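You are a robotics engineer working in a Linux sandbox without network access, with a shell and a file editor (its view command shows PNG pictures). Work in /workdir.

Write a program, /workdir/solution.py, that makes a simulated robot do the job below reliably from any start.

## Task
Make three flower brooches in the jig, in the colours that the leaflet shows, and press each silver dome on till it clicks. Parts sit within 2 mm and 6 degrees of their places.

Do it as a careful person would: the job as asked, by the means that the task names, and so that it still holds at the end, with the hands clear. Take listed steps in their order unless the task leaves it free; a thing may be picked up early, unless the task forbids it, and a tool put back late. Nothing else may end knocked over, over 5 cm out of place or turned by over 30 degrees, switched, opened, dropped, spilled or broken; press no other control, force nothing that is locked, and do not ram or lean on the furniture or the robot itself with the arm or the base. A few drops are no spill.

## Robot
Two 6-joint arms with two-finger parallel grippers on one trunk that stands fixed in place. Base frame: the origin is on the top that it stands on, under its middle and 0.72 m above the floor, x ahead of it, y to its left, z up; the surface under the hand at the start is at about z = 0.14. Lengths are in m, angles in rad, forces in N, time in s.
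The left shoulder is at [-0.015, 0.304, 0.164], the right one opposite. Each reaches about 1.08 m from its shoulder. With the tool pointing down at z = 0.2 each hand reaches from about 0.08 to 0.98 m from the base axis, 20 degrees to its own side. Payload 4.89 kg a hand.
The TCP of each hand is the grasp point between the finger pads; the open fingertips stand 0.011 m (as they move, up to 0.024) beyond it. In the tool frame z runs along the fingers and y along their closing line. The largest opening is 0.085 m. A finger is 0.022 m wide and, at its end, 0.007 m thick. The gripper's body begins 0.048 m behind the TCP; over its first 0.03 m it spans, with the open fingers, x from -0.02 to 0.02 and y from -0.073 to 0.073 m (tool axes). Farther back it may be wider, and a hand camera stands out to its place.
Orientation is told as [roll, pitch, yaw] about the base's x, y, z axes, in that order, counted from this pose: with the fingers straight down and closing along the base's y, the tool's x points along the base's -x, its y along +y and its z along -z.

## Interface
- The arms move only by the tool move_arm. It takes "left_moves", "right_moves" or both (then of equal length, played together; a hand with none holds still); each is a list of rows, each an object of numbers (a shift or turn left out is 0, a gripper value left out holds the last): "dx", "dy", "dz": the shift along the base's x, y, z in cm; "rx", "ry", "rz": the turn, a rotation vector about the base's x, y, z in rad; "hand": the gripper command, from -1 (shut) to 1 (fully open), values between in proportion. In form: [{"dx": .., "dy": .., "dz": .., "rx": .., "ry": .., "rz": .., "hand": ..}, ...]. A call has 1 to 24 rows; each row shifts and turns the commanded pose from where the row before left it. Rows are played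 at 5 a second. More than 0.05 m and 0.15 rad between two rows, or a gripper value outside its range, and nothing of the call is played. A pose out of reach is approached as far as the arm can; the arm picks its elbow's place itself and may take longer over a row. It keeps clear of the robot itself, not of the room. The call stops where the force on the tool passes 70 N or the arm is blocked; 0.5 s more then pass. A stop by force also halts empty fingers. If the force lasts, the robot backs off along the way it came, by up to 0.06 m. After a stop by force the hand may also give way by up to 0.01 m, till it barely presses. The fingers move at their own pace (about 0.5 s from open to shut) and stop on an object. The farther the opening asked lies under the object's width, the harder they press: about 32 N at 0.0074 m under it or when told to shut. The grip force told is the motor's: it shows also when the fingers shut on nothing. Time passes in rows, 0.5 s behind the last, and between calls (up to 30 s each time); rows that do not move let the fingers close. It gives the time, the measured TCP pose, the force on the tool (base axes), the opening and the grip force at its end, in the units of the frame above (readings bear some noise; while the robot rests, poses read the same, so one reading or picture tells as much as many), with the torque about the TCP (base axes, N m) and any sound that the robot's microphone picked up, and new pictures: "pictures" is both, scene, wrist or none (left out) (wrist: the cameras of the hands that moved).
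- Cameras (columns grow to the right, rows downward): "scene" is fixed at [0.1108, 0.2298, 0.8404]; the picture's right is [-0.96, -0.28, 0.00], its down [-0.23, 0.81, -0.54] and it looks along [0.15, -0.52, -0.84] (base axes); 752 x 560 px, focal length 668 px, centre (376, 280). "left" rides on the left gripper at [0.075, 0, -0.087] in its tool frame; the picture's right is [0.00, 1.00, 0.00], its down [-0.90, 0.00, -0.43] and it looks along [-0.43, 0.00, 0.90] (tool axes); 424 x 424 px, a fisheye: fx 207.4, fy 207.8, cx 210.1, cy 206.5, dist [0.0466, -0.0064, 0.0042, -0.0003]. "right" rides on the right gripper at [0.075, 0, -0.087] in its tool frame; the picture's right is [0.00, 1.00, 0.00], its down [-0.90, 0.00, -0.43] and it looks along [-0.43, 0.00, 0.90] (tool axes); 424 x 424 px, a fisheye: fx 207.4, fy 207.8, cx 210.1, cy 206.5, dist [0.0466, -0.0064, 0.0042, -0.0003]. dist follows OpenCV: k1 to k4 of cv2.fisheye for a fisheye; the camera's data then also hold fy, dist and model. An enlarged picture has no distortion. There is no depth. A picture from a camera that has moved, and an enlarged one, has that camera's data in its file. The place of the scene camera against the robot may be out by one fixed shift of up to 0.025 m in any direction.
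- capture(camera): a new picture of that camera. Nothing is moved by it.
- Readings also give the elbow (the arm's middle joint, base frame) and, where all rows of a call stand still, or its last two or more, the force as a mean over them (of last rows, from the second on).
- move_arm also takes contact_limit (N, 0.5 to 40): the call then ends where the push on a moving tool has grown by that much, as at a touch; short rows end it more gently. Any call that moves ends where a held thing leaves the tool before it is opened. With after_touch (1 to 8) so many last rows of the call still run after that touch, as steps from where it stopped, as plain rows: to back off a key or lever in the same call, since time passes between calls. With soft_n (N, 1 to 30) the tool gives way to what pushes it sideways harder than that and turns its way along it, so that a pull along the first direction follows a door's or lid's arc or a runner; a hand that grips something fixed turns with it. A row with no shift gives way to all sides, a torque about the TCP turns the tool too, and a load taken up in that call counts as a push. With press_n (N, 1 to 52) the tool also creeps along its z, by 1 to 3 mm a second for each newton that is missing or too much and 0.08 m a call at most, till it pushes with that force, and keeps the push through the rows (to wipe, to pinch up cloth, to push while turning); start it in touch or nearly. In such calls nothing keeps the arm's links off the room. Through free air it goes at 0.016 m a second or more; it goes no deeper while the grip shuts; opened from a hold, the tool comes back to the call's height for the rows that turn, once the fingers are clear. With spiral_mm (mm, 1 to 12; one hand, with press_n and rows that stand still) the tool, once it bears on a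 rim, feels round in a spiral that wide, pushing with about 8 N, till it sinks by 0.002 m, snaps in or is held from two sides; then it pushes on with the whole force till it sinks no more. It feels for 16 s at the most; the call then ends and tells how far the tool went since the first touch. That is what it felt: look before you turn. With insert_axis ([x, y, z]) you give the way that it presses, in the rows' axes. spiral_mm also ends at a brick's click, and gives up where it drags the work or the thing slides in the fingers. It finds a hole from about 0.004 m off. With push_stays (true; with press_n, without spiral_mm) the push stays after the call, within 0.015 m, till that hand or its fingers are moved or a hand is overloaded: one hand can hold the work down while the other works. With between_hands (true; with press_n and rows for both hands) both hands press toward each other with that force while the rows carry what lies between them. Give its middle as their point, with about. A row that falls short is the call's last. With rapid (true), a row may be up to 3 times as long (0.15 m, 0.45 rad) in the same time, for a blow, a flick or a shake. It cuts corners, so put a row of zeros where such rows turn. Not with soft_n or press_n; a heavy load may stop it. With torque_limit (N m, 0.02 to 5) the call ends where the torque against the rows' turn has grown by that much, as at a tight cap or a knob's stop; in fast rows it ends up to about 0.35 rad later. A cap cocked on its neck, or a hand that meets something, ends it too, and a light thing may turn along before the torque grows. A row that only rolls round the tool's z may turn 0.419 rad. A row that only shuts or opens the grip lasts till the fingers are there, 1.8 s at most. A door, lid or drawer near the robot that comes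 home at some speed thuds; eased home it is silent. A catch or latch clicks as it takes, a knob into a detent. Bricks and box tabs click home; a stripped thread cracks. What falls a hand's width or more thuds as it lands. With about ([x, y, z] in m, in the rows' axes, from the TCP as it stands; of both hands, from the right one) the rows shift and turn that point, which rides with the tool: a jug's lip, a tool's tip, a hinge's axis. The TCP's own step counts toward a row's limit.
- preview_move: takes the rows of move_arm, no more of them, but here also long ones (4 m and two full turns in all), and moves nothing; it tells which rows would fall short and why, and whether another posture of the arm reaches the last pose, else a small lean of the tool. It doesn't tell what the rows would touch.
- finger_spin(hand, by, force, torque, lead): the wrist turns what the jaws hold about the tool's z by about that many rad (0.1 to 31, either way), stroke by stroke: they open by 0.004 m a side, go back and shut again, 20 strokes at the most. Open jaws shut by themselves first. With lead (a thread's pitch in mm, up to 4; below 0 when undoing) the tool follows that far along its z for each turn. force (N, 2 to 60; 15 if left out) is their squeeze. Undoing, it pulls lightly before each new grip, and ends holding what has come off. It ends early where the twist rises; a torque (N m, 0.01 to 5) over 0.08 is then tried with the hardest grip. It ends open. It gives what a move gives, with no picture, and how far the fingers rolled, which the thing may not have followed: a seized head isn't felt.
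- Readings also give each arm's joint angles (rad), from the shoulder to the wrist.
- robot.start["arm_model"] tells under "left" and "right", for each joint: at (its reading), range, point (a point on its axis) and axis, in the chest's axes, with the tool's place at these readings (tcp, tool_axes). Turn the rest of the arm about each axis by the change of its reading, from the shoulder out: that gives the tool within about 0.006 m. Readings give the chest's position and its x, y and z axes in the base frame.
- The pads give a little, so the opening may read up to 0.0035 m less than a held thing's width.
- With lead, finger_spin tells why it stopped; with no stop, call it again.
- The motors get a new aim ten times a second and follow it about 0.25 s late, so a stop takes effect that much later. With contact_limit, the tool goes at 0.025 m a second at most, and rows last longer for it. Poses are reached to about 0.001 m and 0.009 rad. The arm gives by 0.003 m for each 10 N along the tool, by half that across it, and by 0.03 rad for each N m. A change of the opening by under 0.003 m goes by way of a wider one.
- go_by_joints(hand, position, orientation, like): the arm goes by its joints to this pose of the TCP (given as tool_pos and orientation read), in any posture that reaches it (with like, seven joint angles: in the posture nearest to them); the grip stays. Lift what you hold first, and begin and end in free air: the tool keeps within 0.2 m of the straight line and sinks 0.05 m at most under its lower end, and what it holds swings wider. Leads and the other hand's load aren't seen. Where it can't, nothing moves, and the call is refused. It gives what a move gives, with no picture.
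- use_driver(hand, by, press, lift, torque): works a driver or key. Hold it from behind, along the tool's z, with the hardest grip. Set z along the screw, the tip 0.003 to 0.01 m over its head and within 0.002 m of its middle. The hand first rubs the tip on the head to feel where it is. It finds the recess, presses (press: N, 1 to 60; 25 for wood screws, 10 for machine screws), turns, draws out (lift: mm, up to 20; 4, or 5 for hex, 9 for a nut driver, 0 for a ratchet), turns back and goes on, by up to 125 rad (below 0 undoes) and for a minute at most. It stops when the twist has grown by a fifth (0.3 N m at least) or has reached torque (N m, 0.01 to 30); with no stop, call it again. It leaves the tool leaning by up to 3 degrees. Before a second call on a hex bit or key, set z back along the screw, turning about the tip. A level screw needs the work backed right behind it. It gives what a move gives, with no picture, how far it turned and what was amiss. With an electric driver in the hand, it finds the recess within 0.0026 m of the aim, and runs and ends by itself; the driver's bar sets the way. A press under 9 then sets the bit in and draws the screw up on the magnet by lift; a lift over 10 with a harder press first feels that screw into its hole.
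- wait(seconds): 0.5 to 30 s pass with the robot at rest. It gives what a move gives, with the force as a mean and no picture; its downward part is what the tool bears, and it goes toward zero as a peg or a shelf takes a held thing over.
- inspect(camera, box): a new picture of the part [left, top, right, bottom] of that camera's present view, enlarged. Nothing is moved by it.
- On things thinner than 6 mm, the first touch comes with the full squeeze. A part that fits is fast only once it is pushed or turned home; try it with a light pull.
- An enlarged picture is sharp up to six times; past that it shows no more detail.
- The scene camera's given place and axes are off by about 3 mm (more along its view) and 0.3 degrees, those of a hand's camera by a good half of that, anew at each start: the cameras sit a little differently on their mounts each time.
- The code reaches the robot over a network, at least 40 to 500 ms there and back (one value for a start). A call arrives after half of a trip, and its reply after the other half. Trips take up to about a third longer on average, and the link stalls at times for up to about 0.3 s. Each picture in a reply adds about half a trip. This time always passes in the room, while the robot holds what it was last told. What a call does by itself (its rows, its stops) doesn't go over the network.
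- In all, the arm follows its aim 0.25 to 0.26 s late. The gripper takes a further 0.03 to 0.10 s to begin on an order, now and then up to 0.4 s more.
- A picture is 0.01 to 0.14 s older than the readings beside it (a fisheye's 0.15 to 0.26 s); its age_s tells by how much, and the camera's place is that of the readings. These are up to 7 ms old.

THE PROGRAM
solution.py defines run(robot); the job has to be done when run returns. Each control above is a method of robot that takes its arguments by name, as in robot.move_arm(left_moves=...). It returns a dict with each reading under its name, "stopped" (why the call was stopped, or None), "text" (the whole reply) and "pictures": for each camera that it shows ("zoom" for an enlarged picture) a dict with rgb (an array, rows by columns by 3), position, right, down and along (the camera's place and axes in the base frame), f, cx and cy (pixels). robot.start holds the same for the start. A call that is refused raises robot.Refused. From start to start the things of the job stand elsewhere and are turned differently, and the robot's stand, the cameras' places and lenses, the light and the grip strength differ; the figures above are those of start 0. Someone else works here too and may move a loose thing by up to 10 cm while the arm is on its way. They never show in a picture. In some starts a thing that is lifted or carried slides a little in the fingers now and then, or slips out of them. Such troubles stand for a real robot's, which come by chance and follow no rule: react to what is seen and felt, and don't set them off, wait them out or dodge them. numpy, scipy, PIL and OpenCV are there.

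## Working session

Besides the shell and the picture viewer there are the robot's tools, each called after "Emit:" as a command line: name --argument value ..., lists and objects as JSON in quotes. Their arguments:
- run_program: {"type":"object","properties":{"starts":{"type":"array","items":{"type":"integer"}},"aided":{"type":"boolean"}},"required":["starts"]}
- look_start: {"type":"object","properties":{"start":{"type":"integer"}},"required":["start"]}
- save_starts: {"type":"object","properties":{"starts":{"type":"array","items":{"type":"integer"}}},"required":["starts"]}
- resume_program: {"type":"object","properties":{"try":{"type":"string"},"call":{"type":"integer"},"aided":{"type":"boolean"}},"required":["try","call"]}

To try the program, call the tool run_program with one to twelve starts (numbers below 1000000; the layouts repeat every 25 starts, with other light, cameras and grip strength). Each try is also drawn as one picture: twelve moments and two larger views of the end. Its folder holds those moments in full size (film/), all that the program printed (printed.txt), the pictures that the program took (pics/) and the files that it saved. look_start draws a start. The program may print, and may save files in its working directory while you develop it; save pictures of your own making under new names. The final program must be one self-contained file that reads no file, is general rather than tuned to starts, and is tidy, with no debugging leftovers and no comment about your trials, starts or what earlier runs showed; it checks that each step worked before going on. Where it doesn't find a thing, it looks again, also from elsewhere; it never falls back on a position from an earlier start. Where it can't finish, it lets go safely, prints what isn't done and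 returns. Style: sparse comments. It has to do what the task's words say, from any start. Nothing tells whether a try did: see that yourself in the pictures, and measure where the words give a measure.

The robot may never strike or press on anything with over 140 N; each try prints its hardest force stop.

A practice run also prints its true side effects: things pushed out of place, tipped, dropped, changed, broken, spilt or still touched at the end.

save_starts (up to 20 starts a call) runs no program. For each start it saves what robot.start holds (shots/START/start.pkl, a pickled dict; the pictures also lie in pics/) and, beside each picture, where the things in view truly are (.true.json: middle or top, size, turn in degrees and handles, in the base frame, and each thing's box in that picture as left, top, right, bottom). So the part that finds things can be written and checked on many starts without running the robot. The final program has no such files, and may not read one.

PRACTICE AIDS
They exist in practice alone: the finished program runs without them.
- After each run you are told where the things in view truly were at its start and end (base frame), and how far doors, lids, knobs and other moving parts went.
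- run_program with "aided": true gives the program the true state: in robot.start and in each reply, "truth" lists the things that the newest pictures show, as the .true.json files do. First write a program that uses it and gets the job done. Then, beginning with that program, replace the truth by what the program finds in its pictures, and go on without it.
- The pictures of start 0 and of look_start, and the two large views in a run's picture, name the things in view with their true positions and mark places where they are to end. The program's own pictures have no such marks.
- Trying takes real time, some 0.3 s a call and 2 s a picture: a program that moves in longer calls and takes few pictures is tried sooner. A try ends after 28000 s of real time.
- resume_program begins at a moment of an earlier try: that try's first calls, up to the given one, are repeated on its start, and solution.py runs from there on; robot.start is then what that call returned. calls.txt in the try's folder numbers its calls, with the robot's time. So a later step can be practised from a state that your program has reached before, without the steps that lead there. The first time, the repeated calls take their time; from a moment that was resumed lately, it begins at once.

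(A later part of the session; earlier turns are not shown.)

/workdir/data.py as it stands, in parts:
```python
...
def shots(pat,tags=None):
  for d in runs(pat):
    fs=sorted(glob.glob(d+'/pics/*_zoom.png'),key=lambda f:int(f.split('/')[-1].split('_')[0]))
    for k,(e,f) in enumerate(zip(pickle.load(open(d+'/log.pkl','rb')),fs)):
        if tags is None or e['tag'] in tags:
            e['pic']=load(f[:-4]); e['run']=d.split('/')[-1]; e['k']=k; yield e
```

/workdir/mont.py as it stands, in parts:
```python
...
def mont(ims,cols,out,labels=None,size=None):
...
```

View /workdir/v/a.png

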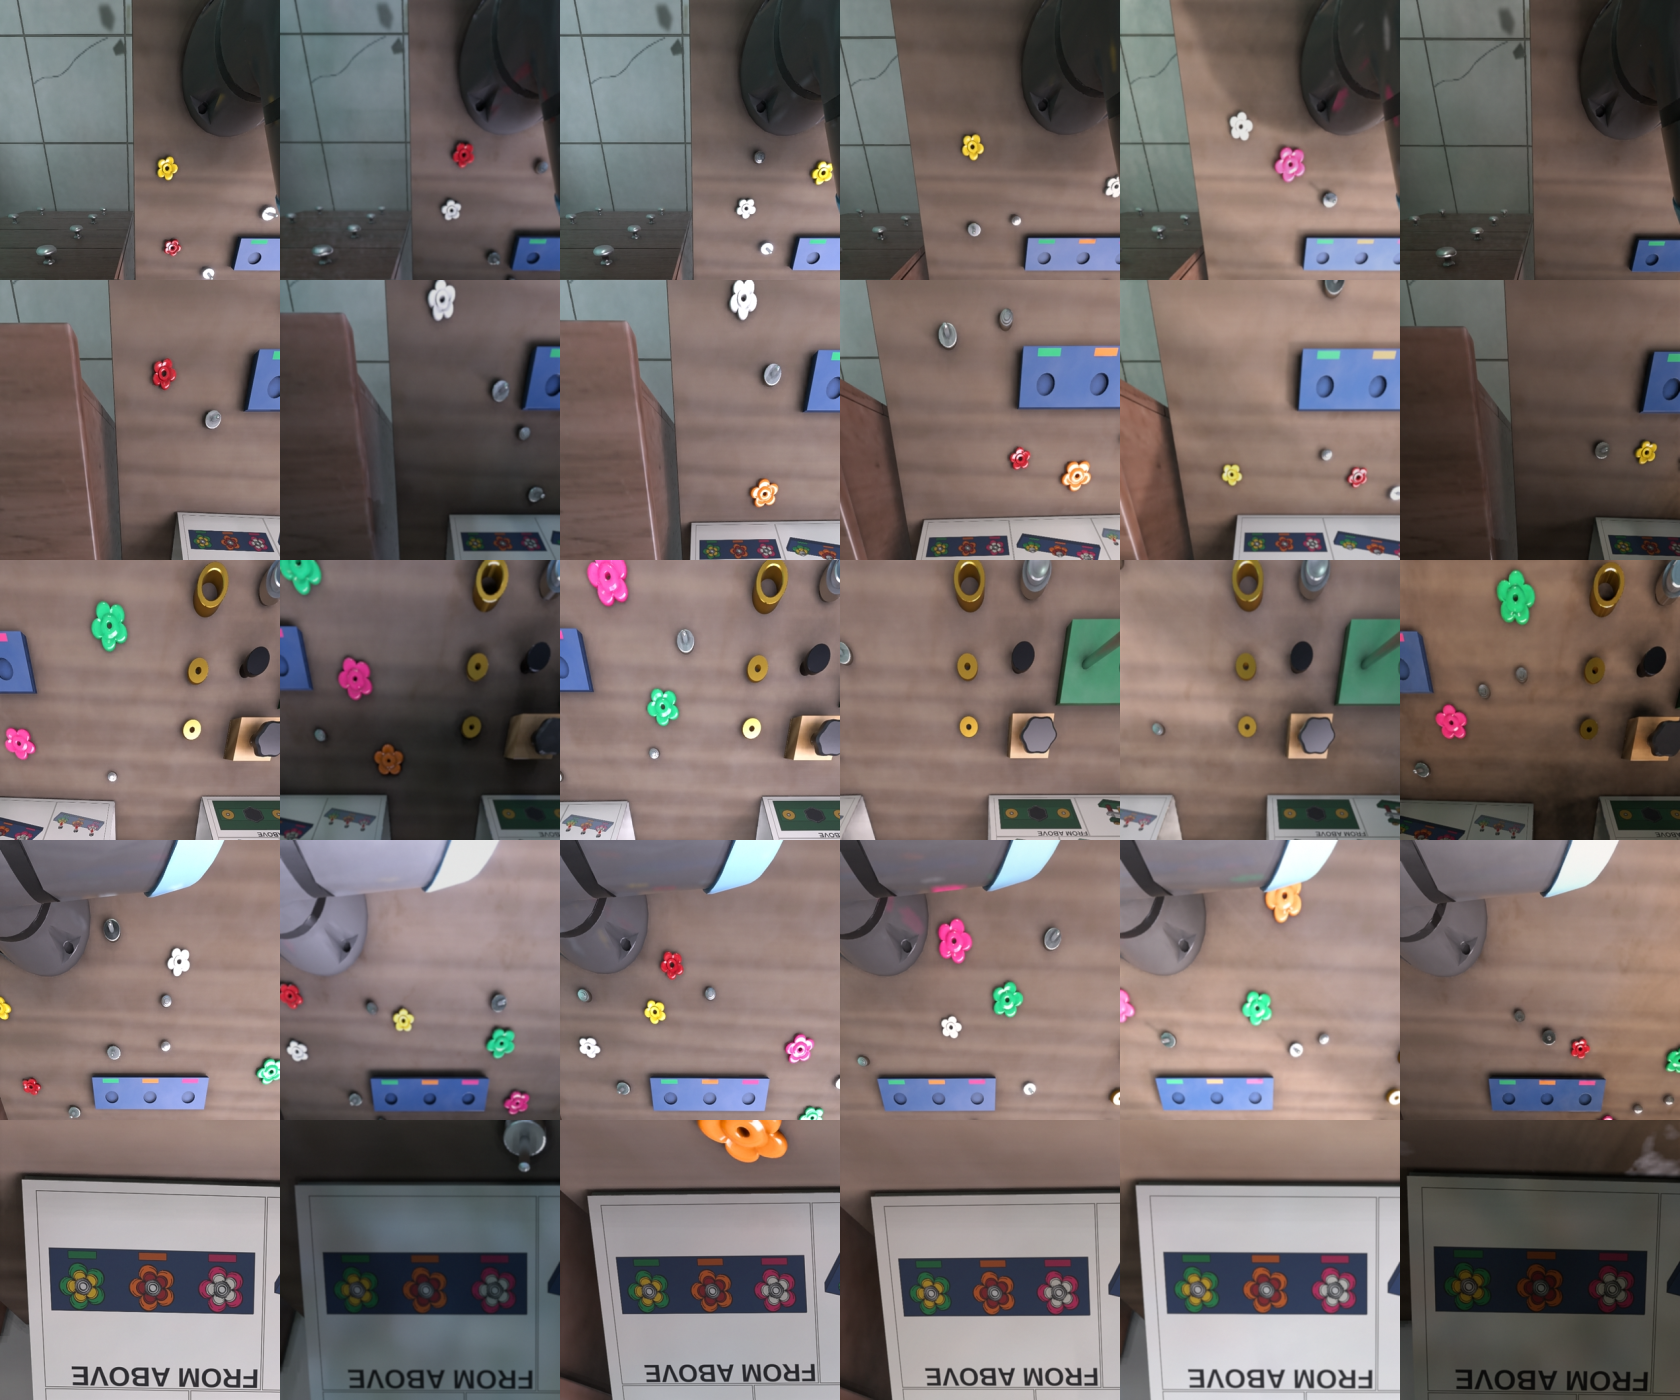

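View /workdir/v/b.png

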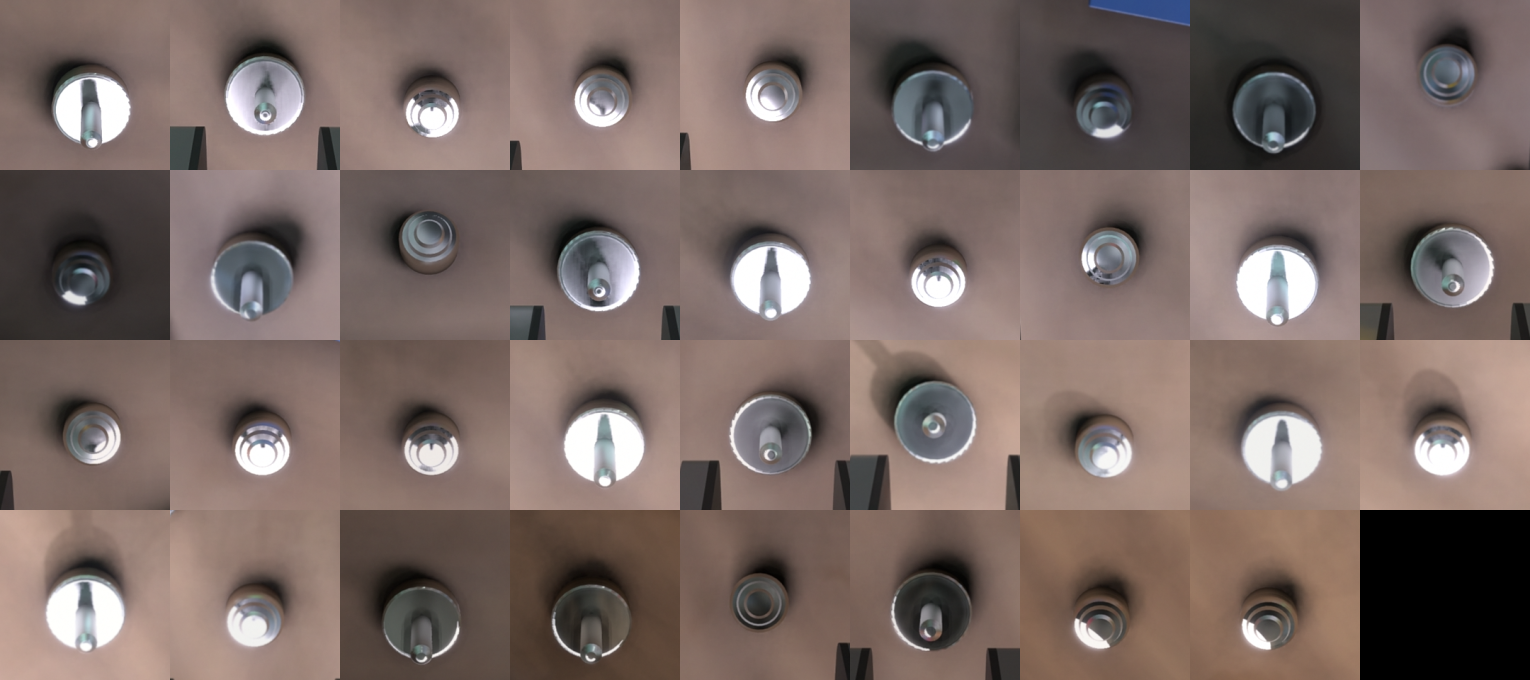

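```bash
cd /workdir && ls && cat aided.py && cat data.py geo.py mont.py truth.py
```

```text
aided.py
base.py
data.py
geo.py
lay.py
mont.py
pics
runs
shots
solution.py
start0
truth.py
v
import math, pickle, re
import numpy as np, cv2
from scipy.spatial.transform import Rotation as Rot
import builtins
def print(*a):
    with open('out.txt','a') as f: builtins.print(*a,file=f)
DOWN=np.diag([-1.,1,-1]); BASE=np.array([.06,-.42])
def frame(yaw,pitch=0,roll=0): return Rot.from_euler('xyz',[roll,pitch,yaw]).as_matrix()@DOWN
def wrap(a,period=2*math.pi): return (a+period/2)%period-period/2
def polar(p): return math.hypot(p[0]-BASE[0],p[1]-BASE[1]),math.atan2(p[1]-BASE[1],p[0]-BASE[0])
def ext(w): return math.sqrt(.05715**2-(w/2-.006)**2)-.033
def project(pic,P):
    d=np.array(P,float)-pic['position']
    x,y,z=d@pic['right'],d@pic['down'],d@pic['along']
    if pic.get('model')=='fisheye':
        r=np.hypot(x,y)+1e-12; t=np.arctan2(r,z); k=pic['dist']
        td=t*(1+k[0]*t**2+k[1]*t**4+k[2]*t**6+k[3]*t**8)
        return np.stack([pic['cx']+pic['f']*td*x/r,pic['cy']+pic['fy']*td*y/r],-1)
    return np.stack([pic['cx']+pic['f']*x/z,pic['cy']+pic['f']*y/z],-1)
class Arm:
    def __init__(s,robot):
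        s.robot=robot; s.now=robot.start; s.n=0; s.log=[]; s.truth=robot.start['truth']; s.lens=robot.start['pictures']['right']
    def call(s,name,**k):
        r=getattr(s.robot,name)(**k); s.n+=1
        if r.get('truth'): s.truth=r['truth']
        if 'right_tool_pos' in r:
            s.now=r
            extra=[l[:150] for l in r['text'].split('\n') if not l.startswith(('left','right_','right joints','chest','t:'))]
            if extra and 'changed by as much' not in ' '.join(extra[:2]) or 'heard' in r['text']: print('   !',s.n,r['t'],extra)
        return r
    pos=property(lambda s:np.array(s.now['right_tool_pos']))
    R=property(lambda s:frame(*s.now['right_orientation'][::-1]))
    w=property(lambda s:s.now['right_grip_width'])
    F=property(lambda s:np.array(s.now['right_ft_force']))
    def rows(s,poses,start=None):
        p0,R0=start or (s.pos,s.R); out=[]
        for p,R in poses:
            out.append(dict(zip(('dx','dy','dz','rx','ry','rz'),map(float,[*(100*(p-p0)),*Rot.from_matrix(R@R0.T).as_rotvec()])))); p0,R0=p,R
        return out
    def path(s,p,yaw,pitch,step=.035):
        p0=s.pos; _,pitch0,yaw0=s.now['right_orientation']
        (d0,b0),(d1,b1)=polar(p0),polar(p)
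        a=np.array([d0,b0,p0[2],wrap(yaw0-b0+.4)-.4,pitch0]); b=np.array([d1,b1,p[2],wrap(yaw-b1+.4)-.4,pitch])
        e=b-a; n=max(1,math.ceil(np.linalg.norm([e[0],e[1]*max(d0,d1),e[2]])/step),math.ceil(math.hypot(e[1]+e[3],e[4])/.13))
        return [(np.array([BASE[0]+d*math.cos(be),BASE[1]+d*math.sin(be),z]),frame(be+rel,pi)) for d,be,z,rel,pi in np.linspace(a,b,n+1)[1:]]
    def go(s,p,yaw,pitch=0,step=.035,**k):
        rows=s.rows(s.path(p,yaw,pitch,step))
        for i in range(0,len(rows),24):
            if s.call('move_arm',right_moves=rows[i:i+24],**k)['stopped']: return False
        return True
    def settle(s,p,yaw,pitch=0,tol=.0005,ztol=.001,n=6):
        es=[]
        for i in range(n):
            e=p-s.pos; es.append(np.round(e*1000,1).tolist())
            if np.hypot(*e[:2])<tol and abs(e[2])<ztol: break
            s.go(p,yaw,pitch)
        print('    settle',es)
    def grip(s,w): s.call('move_arm',right_moves=[dict(hand=float(np.clip(w/.0425-1,-1,1)))])
    def look(s,tag,P,half,**meta):
        R=s.R; c,sn=.9022,.4313
        lens=dict(s.lens,position=s.pos+R@[.075,0,-.087],right=R@[0,1,0],down=R@[-c,0,-sn],along=R@[-sn,0,c])
        a=np.linspace(0,6.283,16); uv=project(lens,np.array(P)+half*np.stack([np.cos(a),np.sin(a),0*a],1))
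        lo,hi=np.clip(uv.min(0),0,424),np.clip(uv.max(0),0,424)
        r=s.call('inspect',camera='right',box=[int(lo[0]),int(lo[1]),int(hi[0]),int(hi[1])])
        s.log.append(dict(n=s.n,tag=tag,P=np.array(P),half=half,pos=s.pos,ori=s.now['right_orientation'],w=s.w,q=s.now['right_joint angles'],truth=s.truth,**meta))
        pickle.dump(s.log,open('log.pkl','wb'))
        return r['pictures']['zoom']
    def can(s,*poses):
        rows=s.rows(poses)
        t=s.call('preview_move',right_moves=rows)['text']
        if 'fall short' in t: print('   preview',t[:140])
        return 'fall short' not in t
KIND={'brooch back':'back','large flower button':'large','small flower button':'small','centre dome':'dome'}
NAMES=['back','large','small','dome']
W={'back':.006,'large':.048,'small':.033,'dome':.0175}; RAD={'back':.012,'large':.0255,'small':.018,'dome':.009}
TIP={'back':.011,'large':.0008,'small':.0008,'dome':.0015}; SEAT={'back':.010,'large':.018,'small':.0265,'dome':.0345}
def up(h,yaw,pitch): return h*np.array([.85*math.tan(pitch)*math.cos(yaw),.85*math.tan(pitch)*math.sin(yaw),1])
VIS=True
def run(robot):
    A=Arm(robot)
    p=np.array(robot.start['left_tool_pos']); d=(np.array([.4,.45,.3])-p)*100/14
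    A.call('move_arm',left_moves=[dict(dx=d[0],dy=d[1],dz=d[2])]*14)
    A.go([*A.pos[:2],.28],0)
    seen={}
    for x,y in [(.2,-.55),(.43,-.52),(.43,-.25),(.43,.02),(.2,0),(.2,-.27)]:
        A.go([x+.075,y,.27],0,step=.045); A.look('survey',[x,y,0],.18)
        for t in A.truth: seen[t['name']]=t
    J=np.array(seen['brooch jig']['centre'][:2]); PK=[J+[.0065,-.075*k] for k in(-1,0,1)]
    A.go([.42,J[1]-.05,.2],0,-.75,step=.045); A.look('leaf',[.58,J[1]-.05,.06],.2)
    L=np.array(seen['brooch leaflet']['centre']); A.look('leaf2',[L[0]-.055,L[1]-.125,.055],.09)
    for dx,yaw,z in [(.035,0,.12),(.035,1.3,.10),(.035,-1.3,.10),(.035,2.4,.10)]:
        A.go([J[0]+.0065+dx*math.cos(yaw),J[1]+dx*math.sin(yaw),z],yaw,step=.045); A.look('cal',[*J,.016],.115)
    def parts(): return [t for t in A.truth if t['name'] in KIND]
    def clear(xy,skip):
        c=[np.hypot(*(xy-t['centre'][:2]))-RAD[KIND[t['name']]] for i,t in enumerate(parts()) if i!=skip]
        c.append(np.hypot(*np.maximum(np.abs(xy-J)-[.033,.11],0))); c.append(.525-xy[0] if abs(xy[1]-L[1])<.23 else 1)
        return min(c)
    def plan(i):
        t=parts()[i]; k=KIND[t['name']]; c=np.array(t['centre'][:2]); fy=math.radians(t['yaw']); d,b=polar(c); cands=[]
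        for pitch in np.radians([0,15,25,35,45]):
            flower=k in('large','small')
            yaws=(fy+(0 if pitch else math.pi/2)+np.arange(10)*math.pi/5) if flower else b+np.radians(np.arange(-90,91,15))
            for yaw in yaws:
                rel=wrap(yaw-b)
                if abs(rel)>1.7 or abs(d+.245*math.sin(pitch)*np.exp(1j*(rel-(.3 if pitch else 0))))<.268 or pitch and abs(rel-.3)>.7: continue
                u=np.array([math.cos(yaw),math.sin(yaw)]); v=np.array([-u[1],u[0]]); cc=c; w=W[k]
                if flower and pitch:
                    s=RAD[k]/.0255; cc=c+u*.0046*s*math.cos(5*(fy-yaw)); w=.0496*s
                cl=min(clear(cc+sg*v*(w/2+.02)+u*e,i) for sg in(-1,1) for e in(-.011,.011))
                R=frame(yaw,pitch)
                low=np.array([-.011 if pitch else 0,0,ext(w)])
                p=np.array([*cc,TIP[k]])-R@low
                if pitch and k=='back': p[:2]-=u*.003
                cands.append((pitch*3+abs(rel-(.3 if pitch else 0))*.3+max(0,.012-cl)*200,p,yaw,pitch,w))
        for cost,p,yaw,pitch,w in sorted(cands,key=lambda c:c[0])[:12]:
            R=frame(yaw,pitch)
            if A.can(*[(p+up(h,yaw,pitch),R) for h in(.06,.04,.02,.01,0)]): return p,yaw,pitch,w
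    def pick(i):
        for attempt in range(3):
            t=parts()[i]; k=KIND[t['name']]; c=np.array([*t['centre'][:2],0])
            print('pick',k,t['centre'],t['yaw'],t['tilt'])
            if t['tilt']>5: return None
            g=plan(i)
            if g is None: print('NO PLAN'); return None
            p,yaw,pitch,w=g; print('  grasp',p.round(4),round(math.degrees(yaw)),round(math.degrees(pitch)))
            
            A.grip(w+.016); A.go(p+up(.06,yaw,pitch),yaw,pitch,step=.045)
            A.look('hover',c,.045,i=i)
            if VIS: return
            if np.hypot(*(c[:2]-parts()[i]['centre'][:2]))>.0015: print('MOVED',parts()[i]); continue
            A.go(p+up(.03,yaw,pitch),yaw,pitch); A.go(p+up(.003,yaw,pitch),yaw,pitch,step=.004,contact_limit=6); A.settle(p,yaw,pitch,tol=.001,ztol=.0006,n=4)
            A.grip(w-.009); held=A.R.T@(c-A.pos); rel=math.radians(t['yaw'])-yaw
            print('  gripped',A.w,A.now['right_finger_force'],A.F)
            A.look('grip',c+[0,0,.008],RAD[k]+.016,i=i)
            A.go(p+up(.06,yaw,pitch),yaw,pitch,step=.02)
            A.look('lift',A.pos+A.R@held+[0,0,.008],RAD[k]+.016,i=i); show(i,held)
            if A.w<w-.004 or parts()[i]['centre'][2]<.04: print('LOST'); continue
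            return held,rel,pitch,w,yaw
    def show(i,held):
        t=parts()[i]; h={'back':.0155,'dome':.0065}.get(KIND[t['name']],.004)
        print('  in hand: off',np.round((np.array(t['centre'])-[0,0,h]-A.pos-A.R@held)*1000,1),'yaw',t['yaw'],'tilt',t['tilt'],'w',A.w)
    def lower(p,yaw,pitch,lim=5):
        A.go(p,yaw,pitch,step=.0015,contact_limit=lim)
    if VIS:
        for i in sorted(range(12),key=lambda i:polar(parts()[i]['centre'])[1]): pick(i)
        return
    for k in NAMES:
        idx=[i for i,t in enumerate(parts()) if KIND[t['name']]==k]
        for i,T in zip(idx,PK):
            for attempt in range(4):
                g=pick(i)
                if g is None: print('GIVE UP',k); break
                held,rel,pitch,w,yaw0=g
                if pitch:
                    S=[np.array([x,y]) for x in np.arange(.2,.47,.01) for y in np.arange(-.5,0,.01) if polar([x,y])[0]>.3]
                    S=[s for s in S if clear(s,i)>RAD[k]+.035]; spot=min(S,key=lambda s:np.hypot(*(s-A.pos[:2])))
                    yaw=polar(spot)[1]; p=np.array([*spot,0])-frame(yaw,pitch)@held
                    A.go(p+[0,0,.06],yaw,pitch,step=.03); A.look('carry',A.pos+A.R@held+[0,0,.008],RAD[k]+.016,i=i); show(i,held)
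                    A.go(p+[0,0,.01],yaw,pitch); lower(p-[0,0,.003],yaw,pitch,3); print('  set down',np.round((A.pos-p)*1000,1))
                    A.grip(w+.012); A.go(p+[0,0,.06],yaw,pitch); A.look('setdown',[*spot,0],.045,i=i)
                    continue
                yaw=wrap(-math.pi/2-rel,2*math.pi/5) if k in('large','small') else 0
                p=np.array([*T,0])-frame(yaw)@held; u=np.array([math.cos(yaw),math.sin(yaw),0])
                A.go(p+[0,0,.06]+u*.025,yaw,step=.03); A.look('target',[*T,.035],.04,i=i)
                A.look('carry',A.pos+A.R@held+[0,0,.008],RAD[k]+.016,i=i); show(i,held)
                if A.w<w-.004: print('LOST'); continue
                top=.016 if k=='back' else .041
                A.go(p+[0,0,.052],yaw); A.go(p+[0,0,top+.004],yaw); A.settle(p+[0,0,top+.003],yaw)
                A.look('above',A.pos+A.R@held+[0,0,.008],RAD[k]+.016,i=i); show(i,held)
                lower(p+[0,0,top-.004],yaw,0); print('  in',np.round((A.pos-p)*1000,1),A.now['stopped'] is not None)
                lower(p+[0,0,SEAT[k]-.004],yaw,0,15 if k=='dome' else 4); print('  seat',np.round((A.pos-p)*1000,1),A.now['stopped'] is not None,A.F)
                A.grip(w+.008); A.go(p+[0,0,.065]+u*0,yaw,step=.02); A.go(p+[0,0,.065]+u*.02,yaw); A.look('done',[*T,.025],.04,i=i)
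                t=parts()[i]; print('  RESULT',k,np.round((t['centre'][:2]-T)*1000,1),t['centre'][2],round(wrap(t['yaw']+90,72)),t['tilt'])
                break
    A.go([*A.pos[:2],.2],0)
import pickle,glob
from geo import load
def runs(pat): return sorted(d for p in pat.split() for d in glob.glob(f'/workdir/runs/{p}*'))
def shots(pat,tags=None):
  for d in runs(pat):
    fs=sorted(glob.glob(d+'/pics/*_zoom.png'),key=lambda f:int(f.split('/')[-1].split('_')[0]))
    for k,(e,f) in enumerate(zip(pickle.load(open(d+'/log.pkl','rb')),fs)):
        if tags is None or e['tag'] in tags:
            e['pic']=load(f[:-4]); e['run']=d.split('/')[-1]; e['k']=k; yield e
import numpy as np, cv2, json, pickle
from base import project
def load(p):
    d=json.load(open(p+'.json')); d={k:(np.array(v) if isinstance(v,list) else v) for k,v in d.items()}
    d['rgb']=cv2.imread(p+'.png')[...,::-1].copy(); return d
def ortho(pic,c,z,half,res):
    n=int(2*half/res); g=(np.arange(n)-(n-1)/2)*res
    X,Y=np.meshgrid(c[0]+g,c[1]+g,indexing='ij')
    uv=project(pic,np.stack([X,Y,np.full_like(X,z)],-1)).astype(np.float32)
    return cv2.remap(pic['rgb'],uv[...,0],uv[...,1],cv2.INTER_CUBIC)
def grid(im,res,step=.005):
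    im=im.copy();n=im.shape[0];c=(n-1)/2
    for k in range(-30,31):
        p=int(round(c+k*step/res))
        if 0<=p<n:
            o=im.copy();cv2.line(o,(p,0),(p,n),(255,255,0),1);cv2.line(o,(0,p),(n,p),(255,255,0),1);im=cv2.addWeighted(im,.3 if k==0 else .75,o,.7 if k==0 else .25,0)
    return im
import sys,cv2,numpy as np
def mont(ims,cols,out,labels=None,size=None):
    ims=[cv2.imread(i) if isinstance(i,str) else i.copy() for i in ims]
    if size: ims=[cv2.resize(i,(size,int(size*i.shape[0]/i.shape[1])),interpolation=cv2.INTER_AREA if size<i.shape[1] else cv2.INTER_CUBIC) for i in ims]
    H=max(i.shape[0] for i in ims);W=max(i.shape[1] for i in ims)
    rows=(len(ims)+cols-1)//cols
    M=np.zeros((rows*H,cols*W,3),np.uint8)
    for k,i in enumerate(ims):
        if i.ndim==2: i=cv2.cvtColor(i,cv2.COLOR_GRAY2BGR)
        if labels: cv2.putText(i,str(labels[k]),(3,14),0,.45,(0,255,255),1)
        M[k//cols*H:k//cols*H+i.shape[0],k%cols*W:k%cols*W+i.shape[1]]=i
    cv2.imwrite(out,M)
if __name__=='__main__':
    f=sys.argv[3:]
    mont(f,int(sys.argv[2]),sys.argv[1],[x.split('/')[-1][:-4] for x in f])
import json
def things(s):
    th={}
    for c in ['scene','left','right']:
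        for t in json.load(open(f'/workdir/shots/{s%25}/pics/000_{c}.true.json'))['things']:
            th[(t['name'],tuple(t['centre']))]=t
    return list(th.values())
KIND={'brooch back':'back','large flower button':'large','small flower button':'small','centre dome':'dome'}
def parts(s): return [(KIND[t['name']],t['centre'],t['yaw']) for t in things(s) if t['name'] in KIND]
```

```bash
cd /workdir && ls runs && ls runs/010_start4 runs/010_start4/pics | head -80 && cat runs/010_start4/pics/*005*.json; ls shots | head -30; ls shots/0 shots/0/pics
```

```text
003_start0
004_start0
005_start0
006_start0
007_start0
008_start17
009_start13
010_start13
010_start16
010_start18
010_start24
010_start4
010_start9
runs/010_start4:
calls.txt
film
film.png
log.pkl
out.txt
pics
printed.txt
solution.py

runs/010_start4/pics:
000_left.json
000_left.png
000_right.json
000_right.png
000_scene.json
000_scene.png
005_zoom.json
005_zoom.png
007_zoom.json
007_zoom.png
009_zoom.json
009_zoom.png
012_zoom.json
012_zoom.png
014_zoom.json
014_zoom.png
016_zoom.json
016_zoom.png
019_zoom.json
019_zoom.png
020_zoom.json
020_zoom.png
022_zoom.json
022_zoom.png
024_zoom.json
024_zoom.png
027_zoom.json
027_zoom.png
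031_zoom.json
031_zoom.png
039_zoom.json
039_zoom.png
043_zoom.json
043_zoom.png
048_zoom.json
048_zoom.png
052_zoom.json
052_zoom.png
057_zoom.json
057_zoom.png
061_zoom.json
061_zoom.png
065_zoom.json
065_zoom.png
070_zoom.json
070_zoom.png
074_zoom.json
074_zoom.png
079_zoom.json
079_zoom.png
083_zoom.json
083_zoom.png
088_zoom.json
088_zoom.png
{"position": [0.2007, -0.5488, 0.3587], "right": [0.0, 1.0, -0.0025], "down": [0.9016, 0.001, 0.4325], "along": [0.4325, -0.0022, -0.9016], "f": 283.9, "cx": 214.6, "cy": 413.2, "age_s": 0.189}0
1
10
11
12
13
14
15
16
17
18
19
2
20
21
22
23
24
3
4
5
6
7
8
9
shots/0:
pics
start.pkl

shots/0/pics:
000_left.json
000_left.png
000_left.true.json
000_right.json
000_right.png
000_right.true.json
000_scene.json
000_scene.png
000_scene.true.json
```

```bash
cd /workdir && cat > t1.py <<'E'
from data import *
from mont import mont
import numpy as np
ims=[];lab=[]
for e in shots('008 010',['survey']):
    ims.append(e['pic']['rgb'][...,::-1]); lab.append(e['run'][4:]+' '+str(e['k']))
mont(ims[:18],6,'v/a.png',lab[:18],size=330)
mont(ims[18:],6,'v/b.png',lab[18:],size=330)
E
python t1.py; cat shots/0/pics/000_scene.true.json | head -c 2500
```

```text
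{"time_s": 0.0, "things": [{"name": "brooch back", "centre": [0.251, -0.404, 0.016], "size": [0.024, 0.024, 0.031], "yaw": -13.0, "tilt": 0, "foot_top_z": [0.0, 0.031], "box": [393, 210, 408, 227]}, {"name": "large flower button", "centre": [0.275, 0.038, 0.004], "size": [0.048, 0.05, 0.008], "yaw": 17.0, "tilt": 0, "foot_top_z": [0.0, 0.008], "box": [271, 464, 311, 504]}, {"name": "small flower button", "centre": [0.429, -0.444, 0.004], "size": [0.033, 0.035, 0.008], "yaw": 180.0, "tilt": 0, "foot_top_z": [0.0, 0.008], "box": [293, 171, 314, 188]}, {"name": "brooch back", "centre": [0.199, -0.392, 0.016], "size": [0.024, 0.024, 0.031], "yaw": -103.0, "tilt": 0, "foot_top_z": [0.0, 0.031], "box": [423, 222, 439, 240]}, {"name": "large flower button", "centre": [0.152, -0.24, 0.004], "size": [0.048, 0.05, 0.008], "yaw": -30.0, "tilt": 0, "foot_top_z": [0.0, 0.008], "box": [422, 307, 457, 338]}, {"name": "small flower button", "centre": [0.48, -0.223, 0.004], "size": [0.033, 0.035, 0.008], "yaw": -108.0, "tilt": 0, "foot_top_z": [0.0, 0.008], "box": [210, 269, 233, 290]}, {"name": "brooch back", "centre": [0.407, -0.367, 0.016], "size": [0.024, 0.024, 0.031], "yaw": 84.0, "tilt": 0, "foot_top_z": [0.0, 0.031], "box": [293, 205, 308, 224]}, {"name": "large flower button", "centre": [0.305, -0.061, 0.004], "size": [0.048, 0.05, 0.008], "yaw": -118.0, "tilt": 0, "foot_top_z": [0.0, 0.008], "box": [276, 390, 313, 425]}, {"name": "small flower button", "centre": [0.225, -0.297, 0.004], "size": [0.033, 0.035, 0.008], "yaw": 33.0, "tilt": 0, "foot_top_z": [0.0, 0.008], "box": [388, 269, 411, 289]}, {"name": "centre dome", "centre": [0.192, -0.113, 0.006], "size": [0.018, 0.018, 0.013], "yaw": 20.0, "tilt": 0, "foot_top_z": [0.0, 0.013], "box": [381, 386, 394, 400]}, {"name": "centre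 dome", "centre": [0.4, -0.094, 0.006], "size": [0.018, 0.018, 0.013], "yaw": -44.0, "tilt": 0, "foot_top_z": [0.0, 0.013], "box": [232, 360, 246, 374]}, {"name": "centre dome", "centre": [0.309, -0.519, 0.006], "size": [0.018, 0.018, 0.013], "yaw": -148.0, "tilt": 0, "foot_top_z": [0.0, 0.013], "box": [380, 156, 390, 167]}, {"name": "thumb nut", "centre": [0.41, 0.1, 0.008], "size": [0.03, 0.03, 0.015], "yaw": 180.0, "tilt": 0, "foot_top_z": [0.0, 0.015], "box": [156, 487, 183, 514]}, {"name": "press spindle", "centre": [0.425, 0.195, 0.044], "size": [0.047, 0.047, 0.076], "yaw": 180.0, "tilt": 0, "foot_top_z": [0.006, 0.082], "box": [83, 543, 126, 560]}, {"name": "thumb nut", "centre":
```

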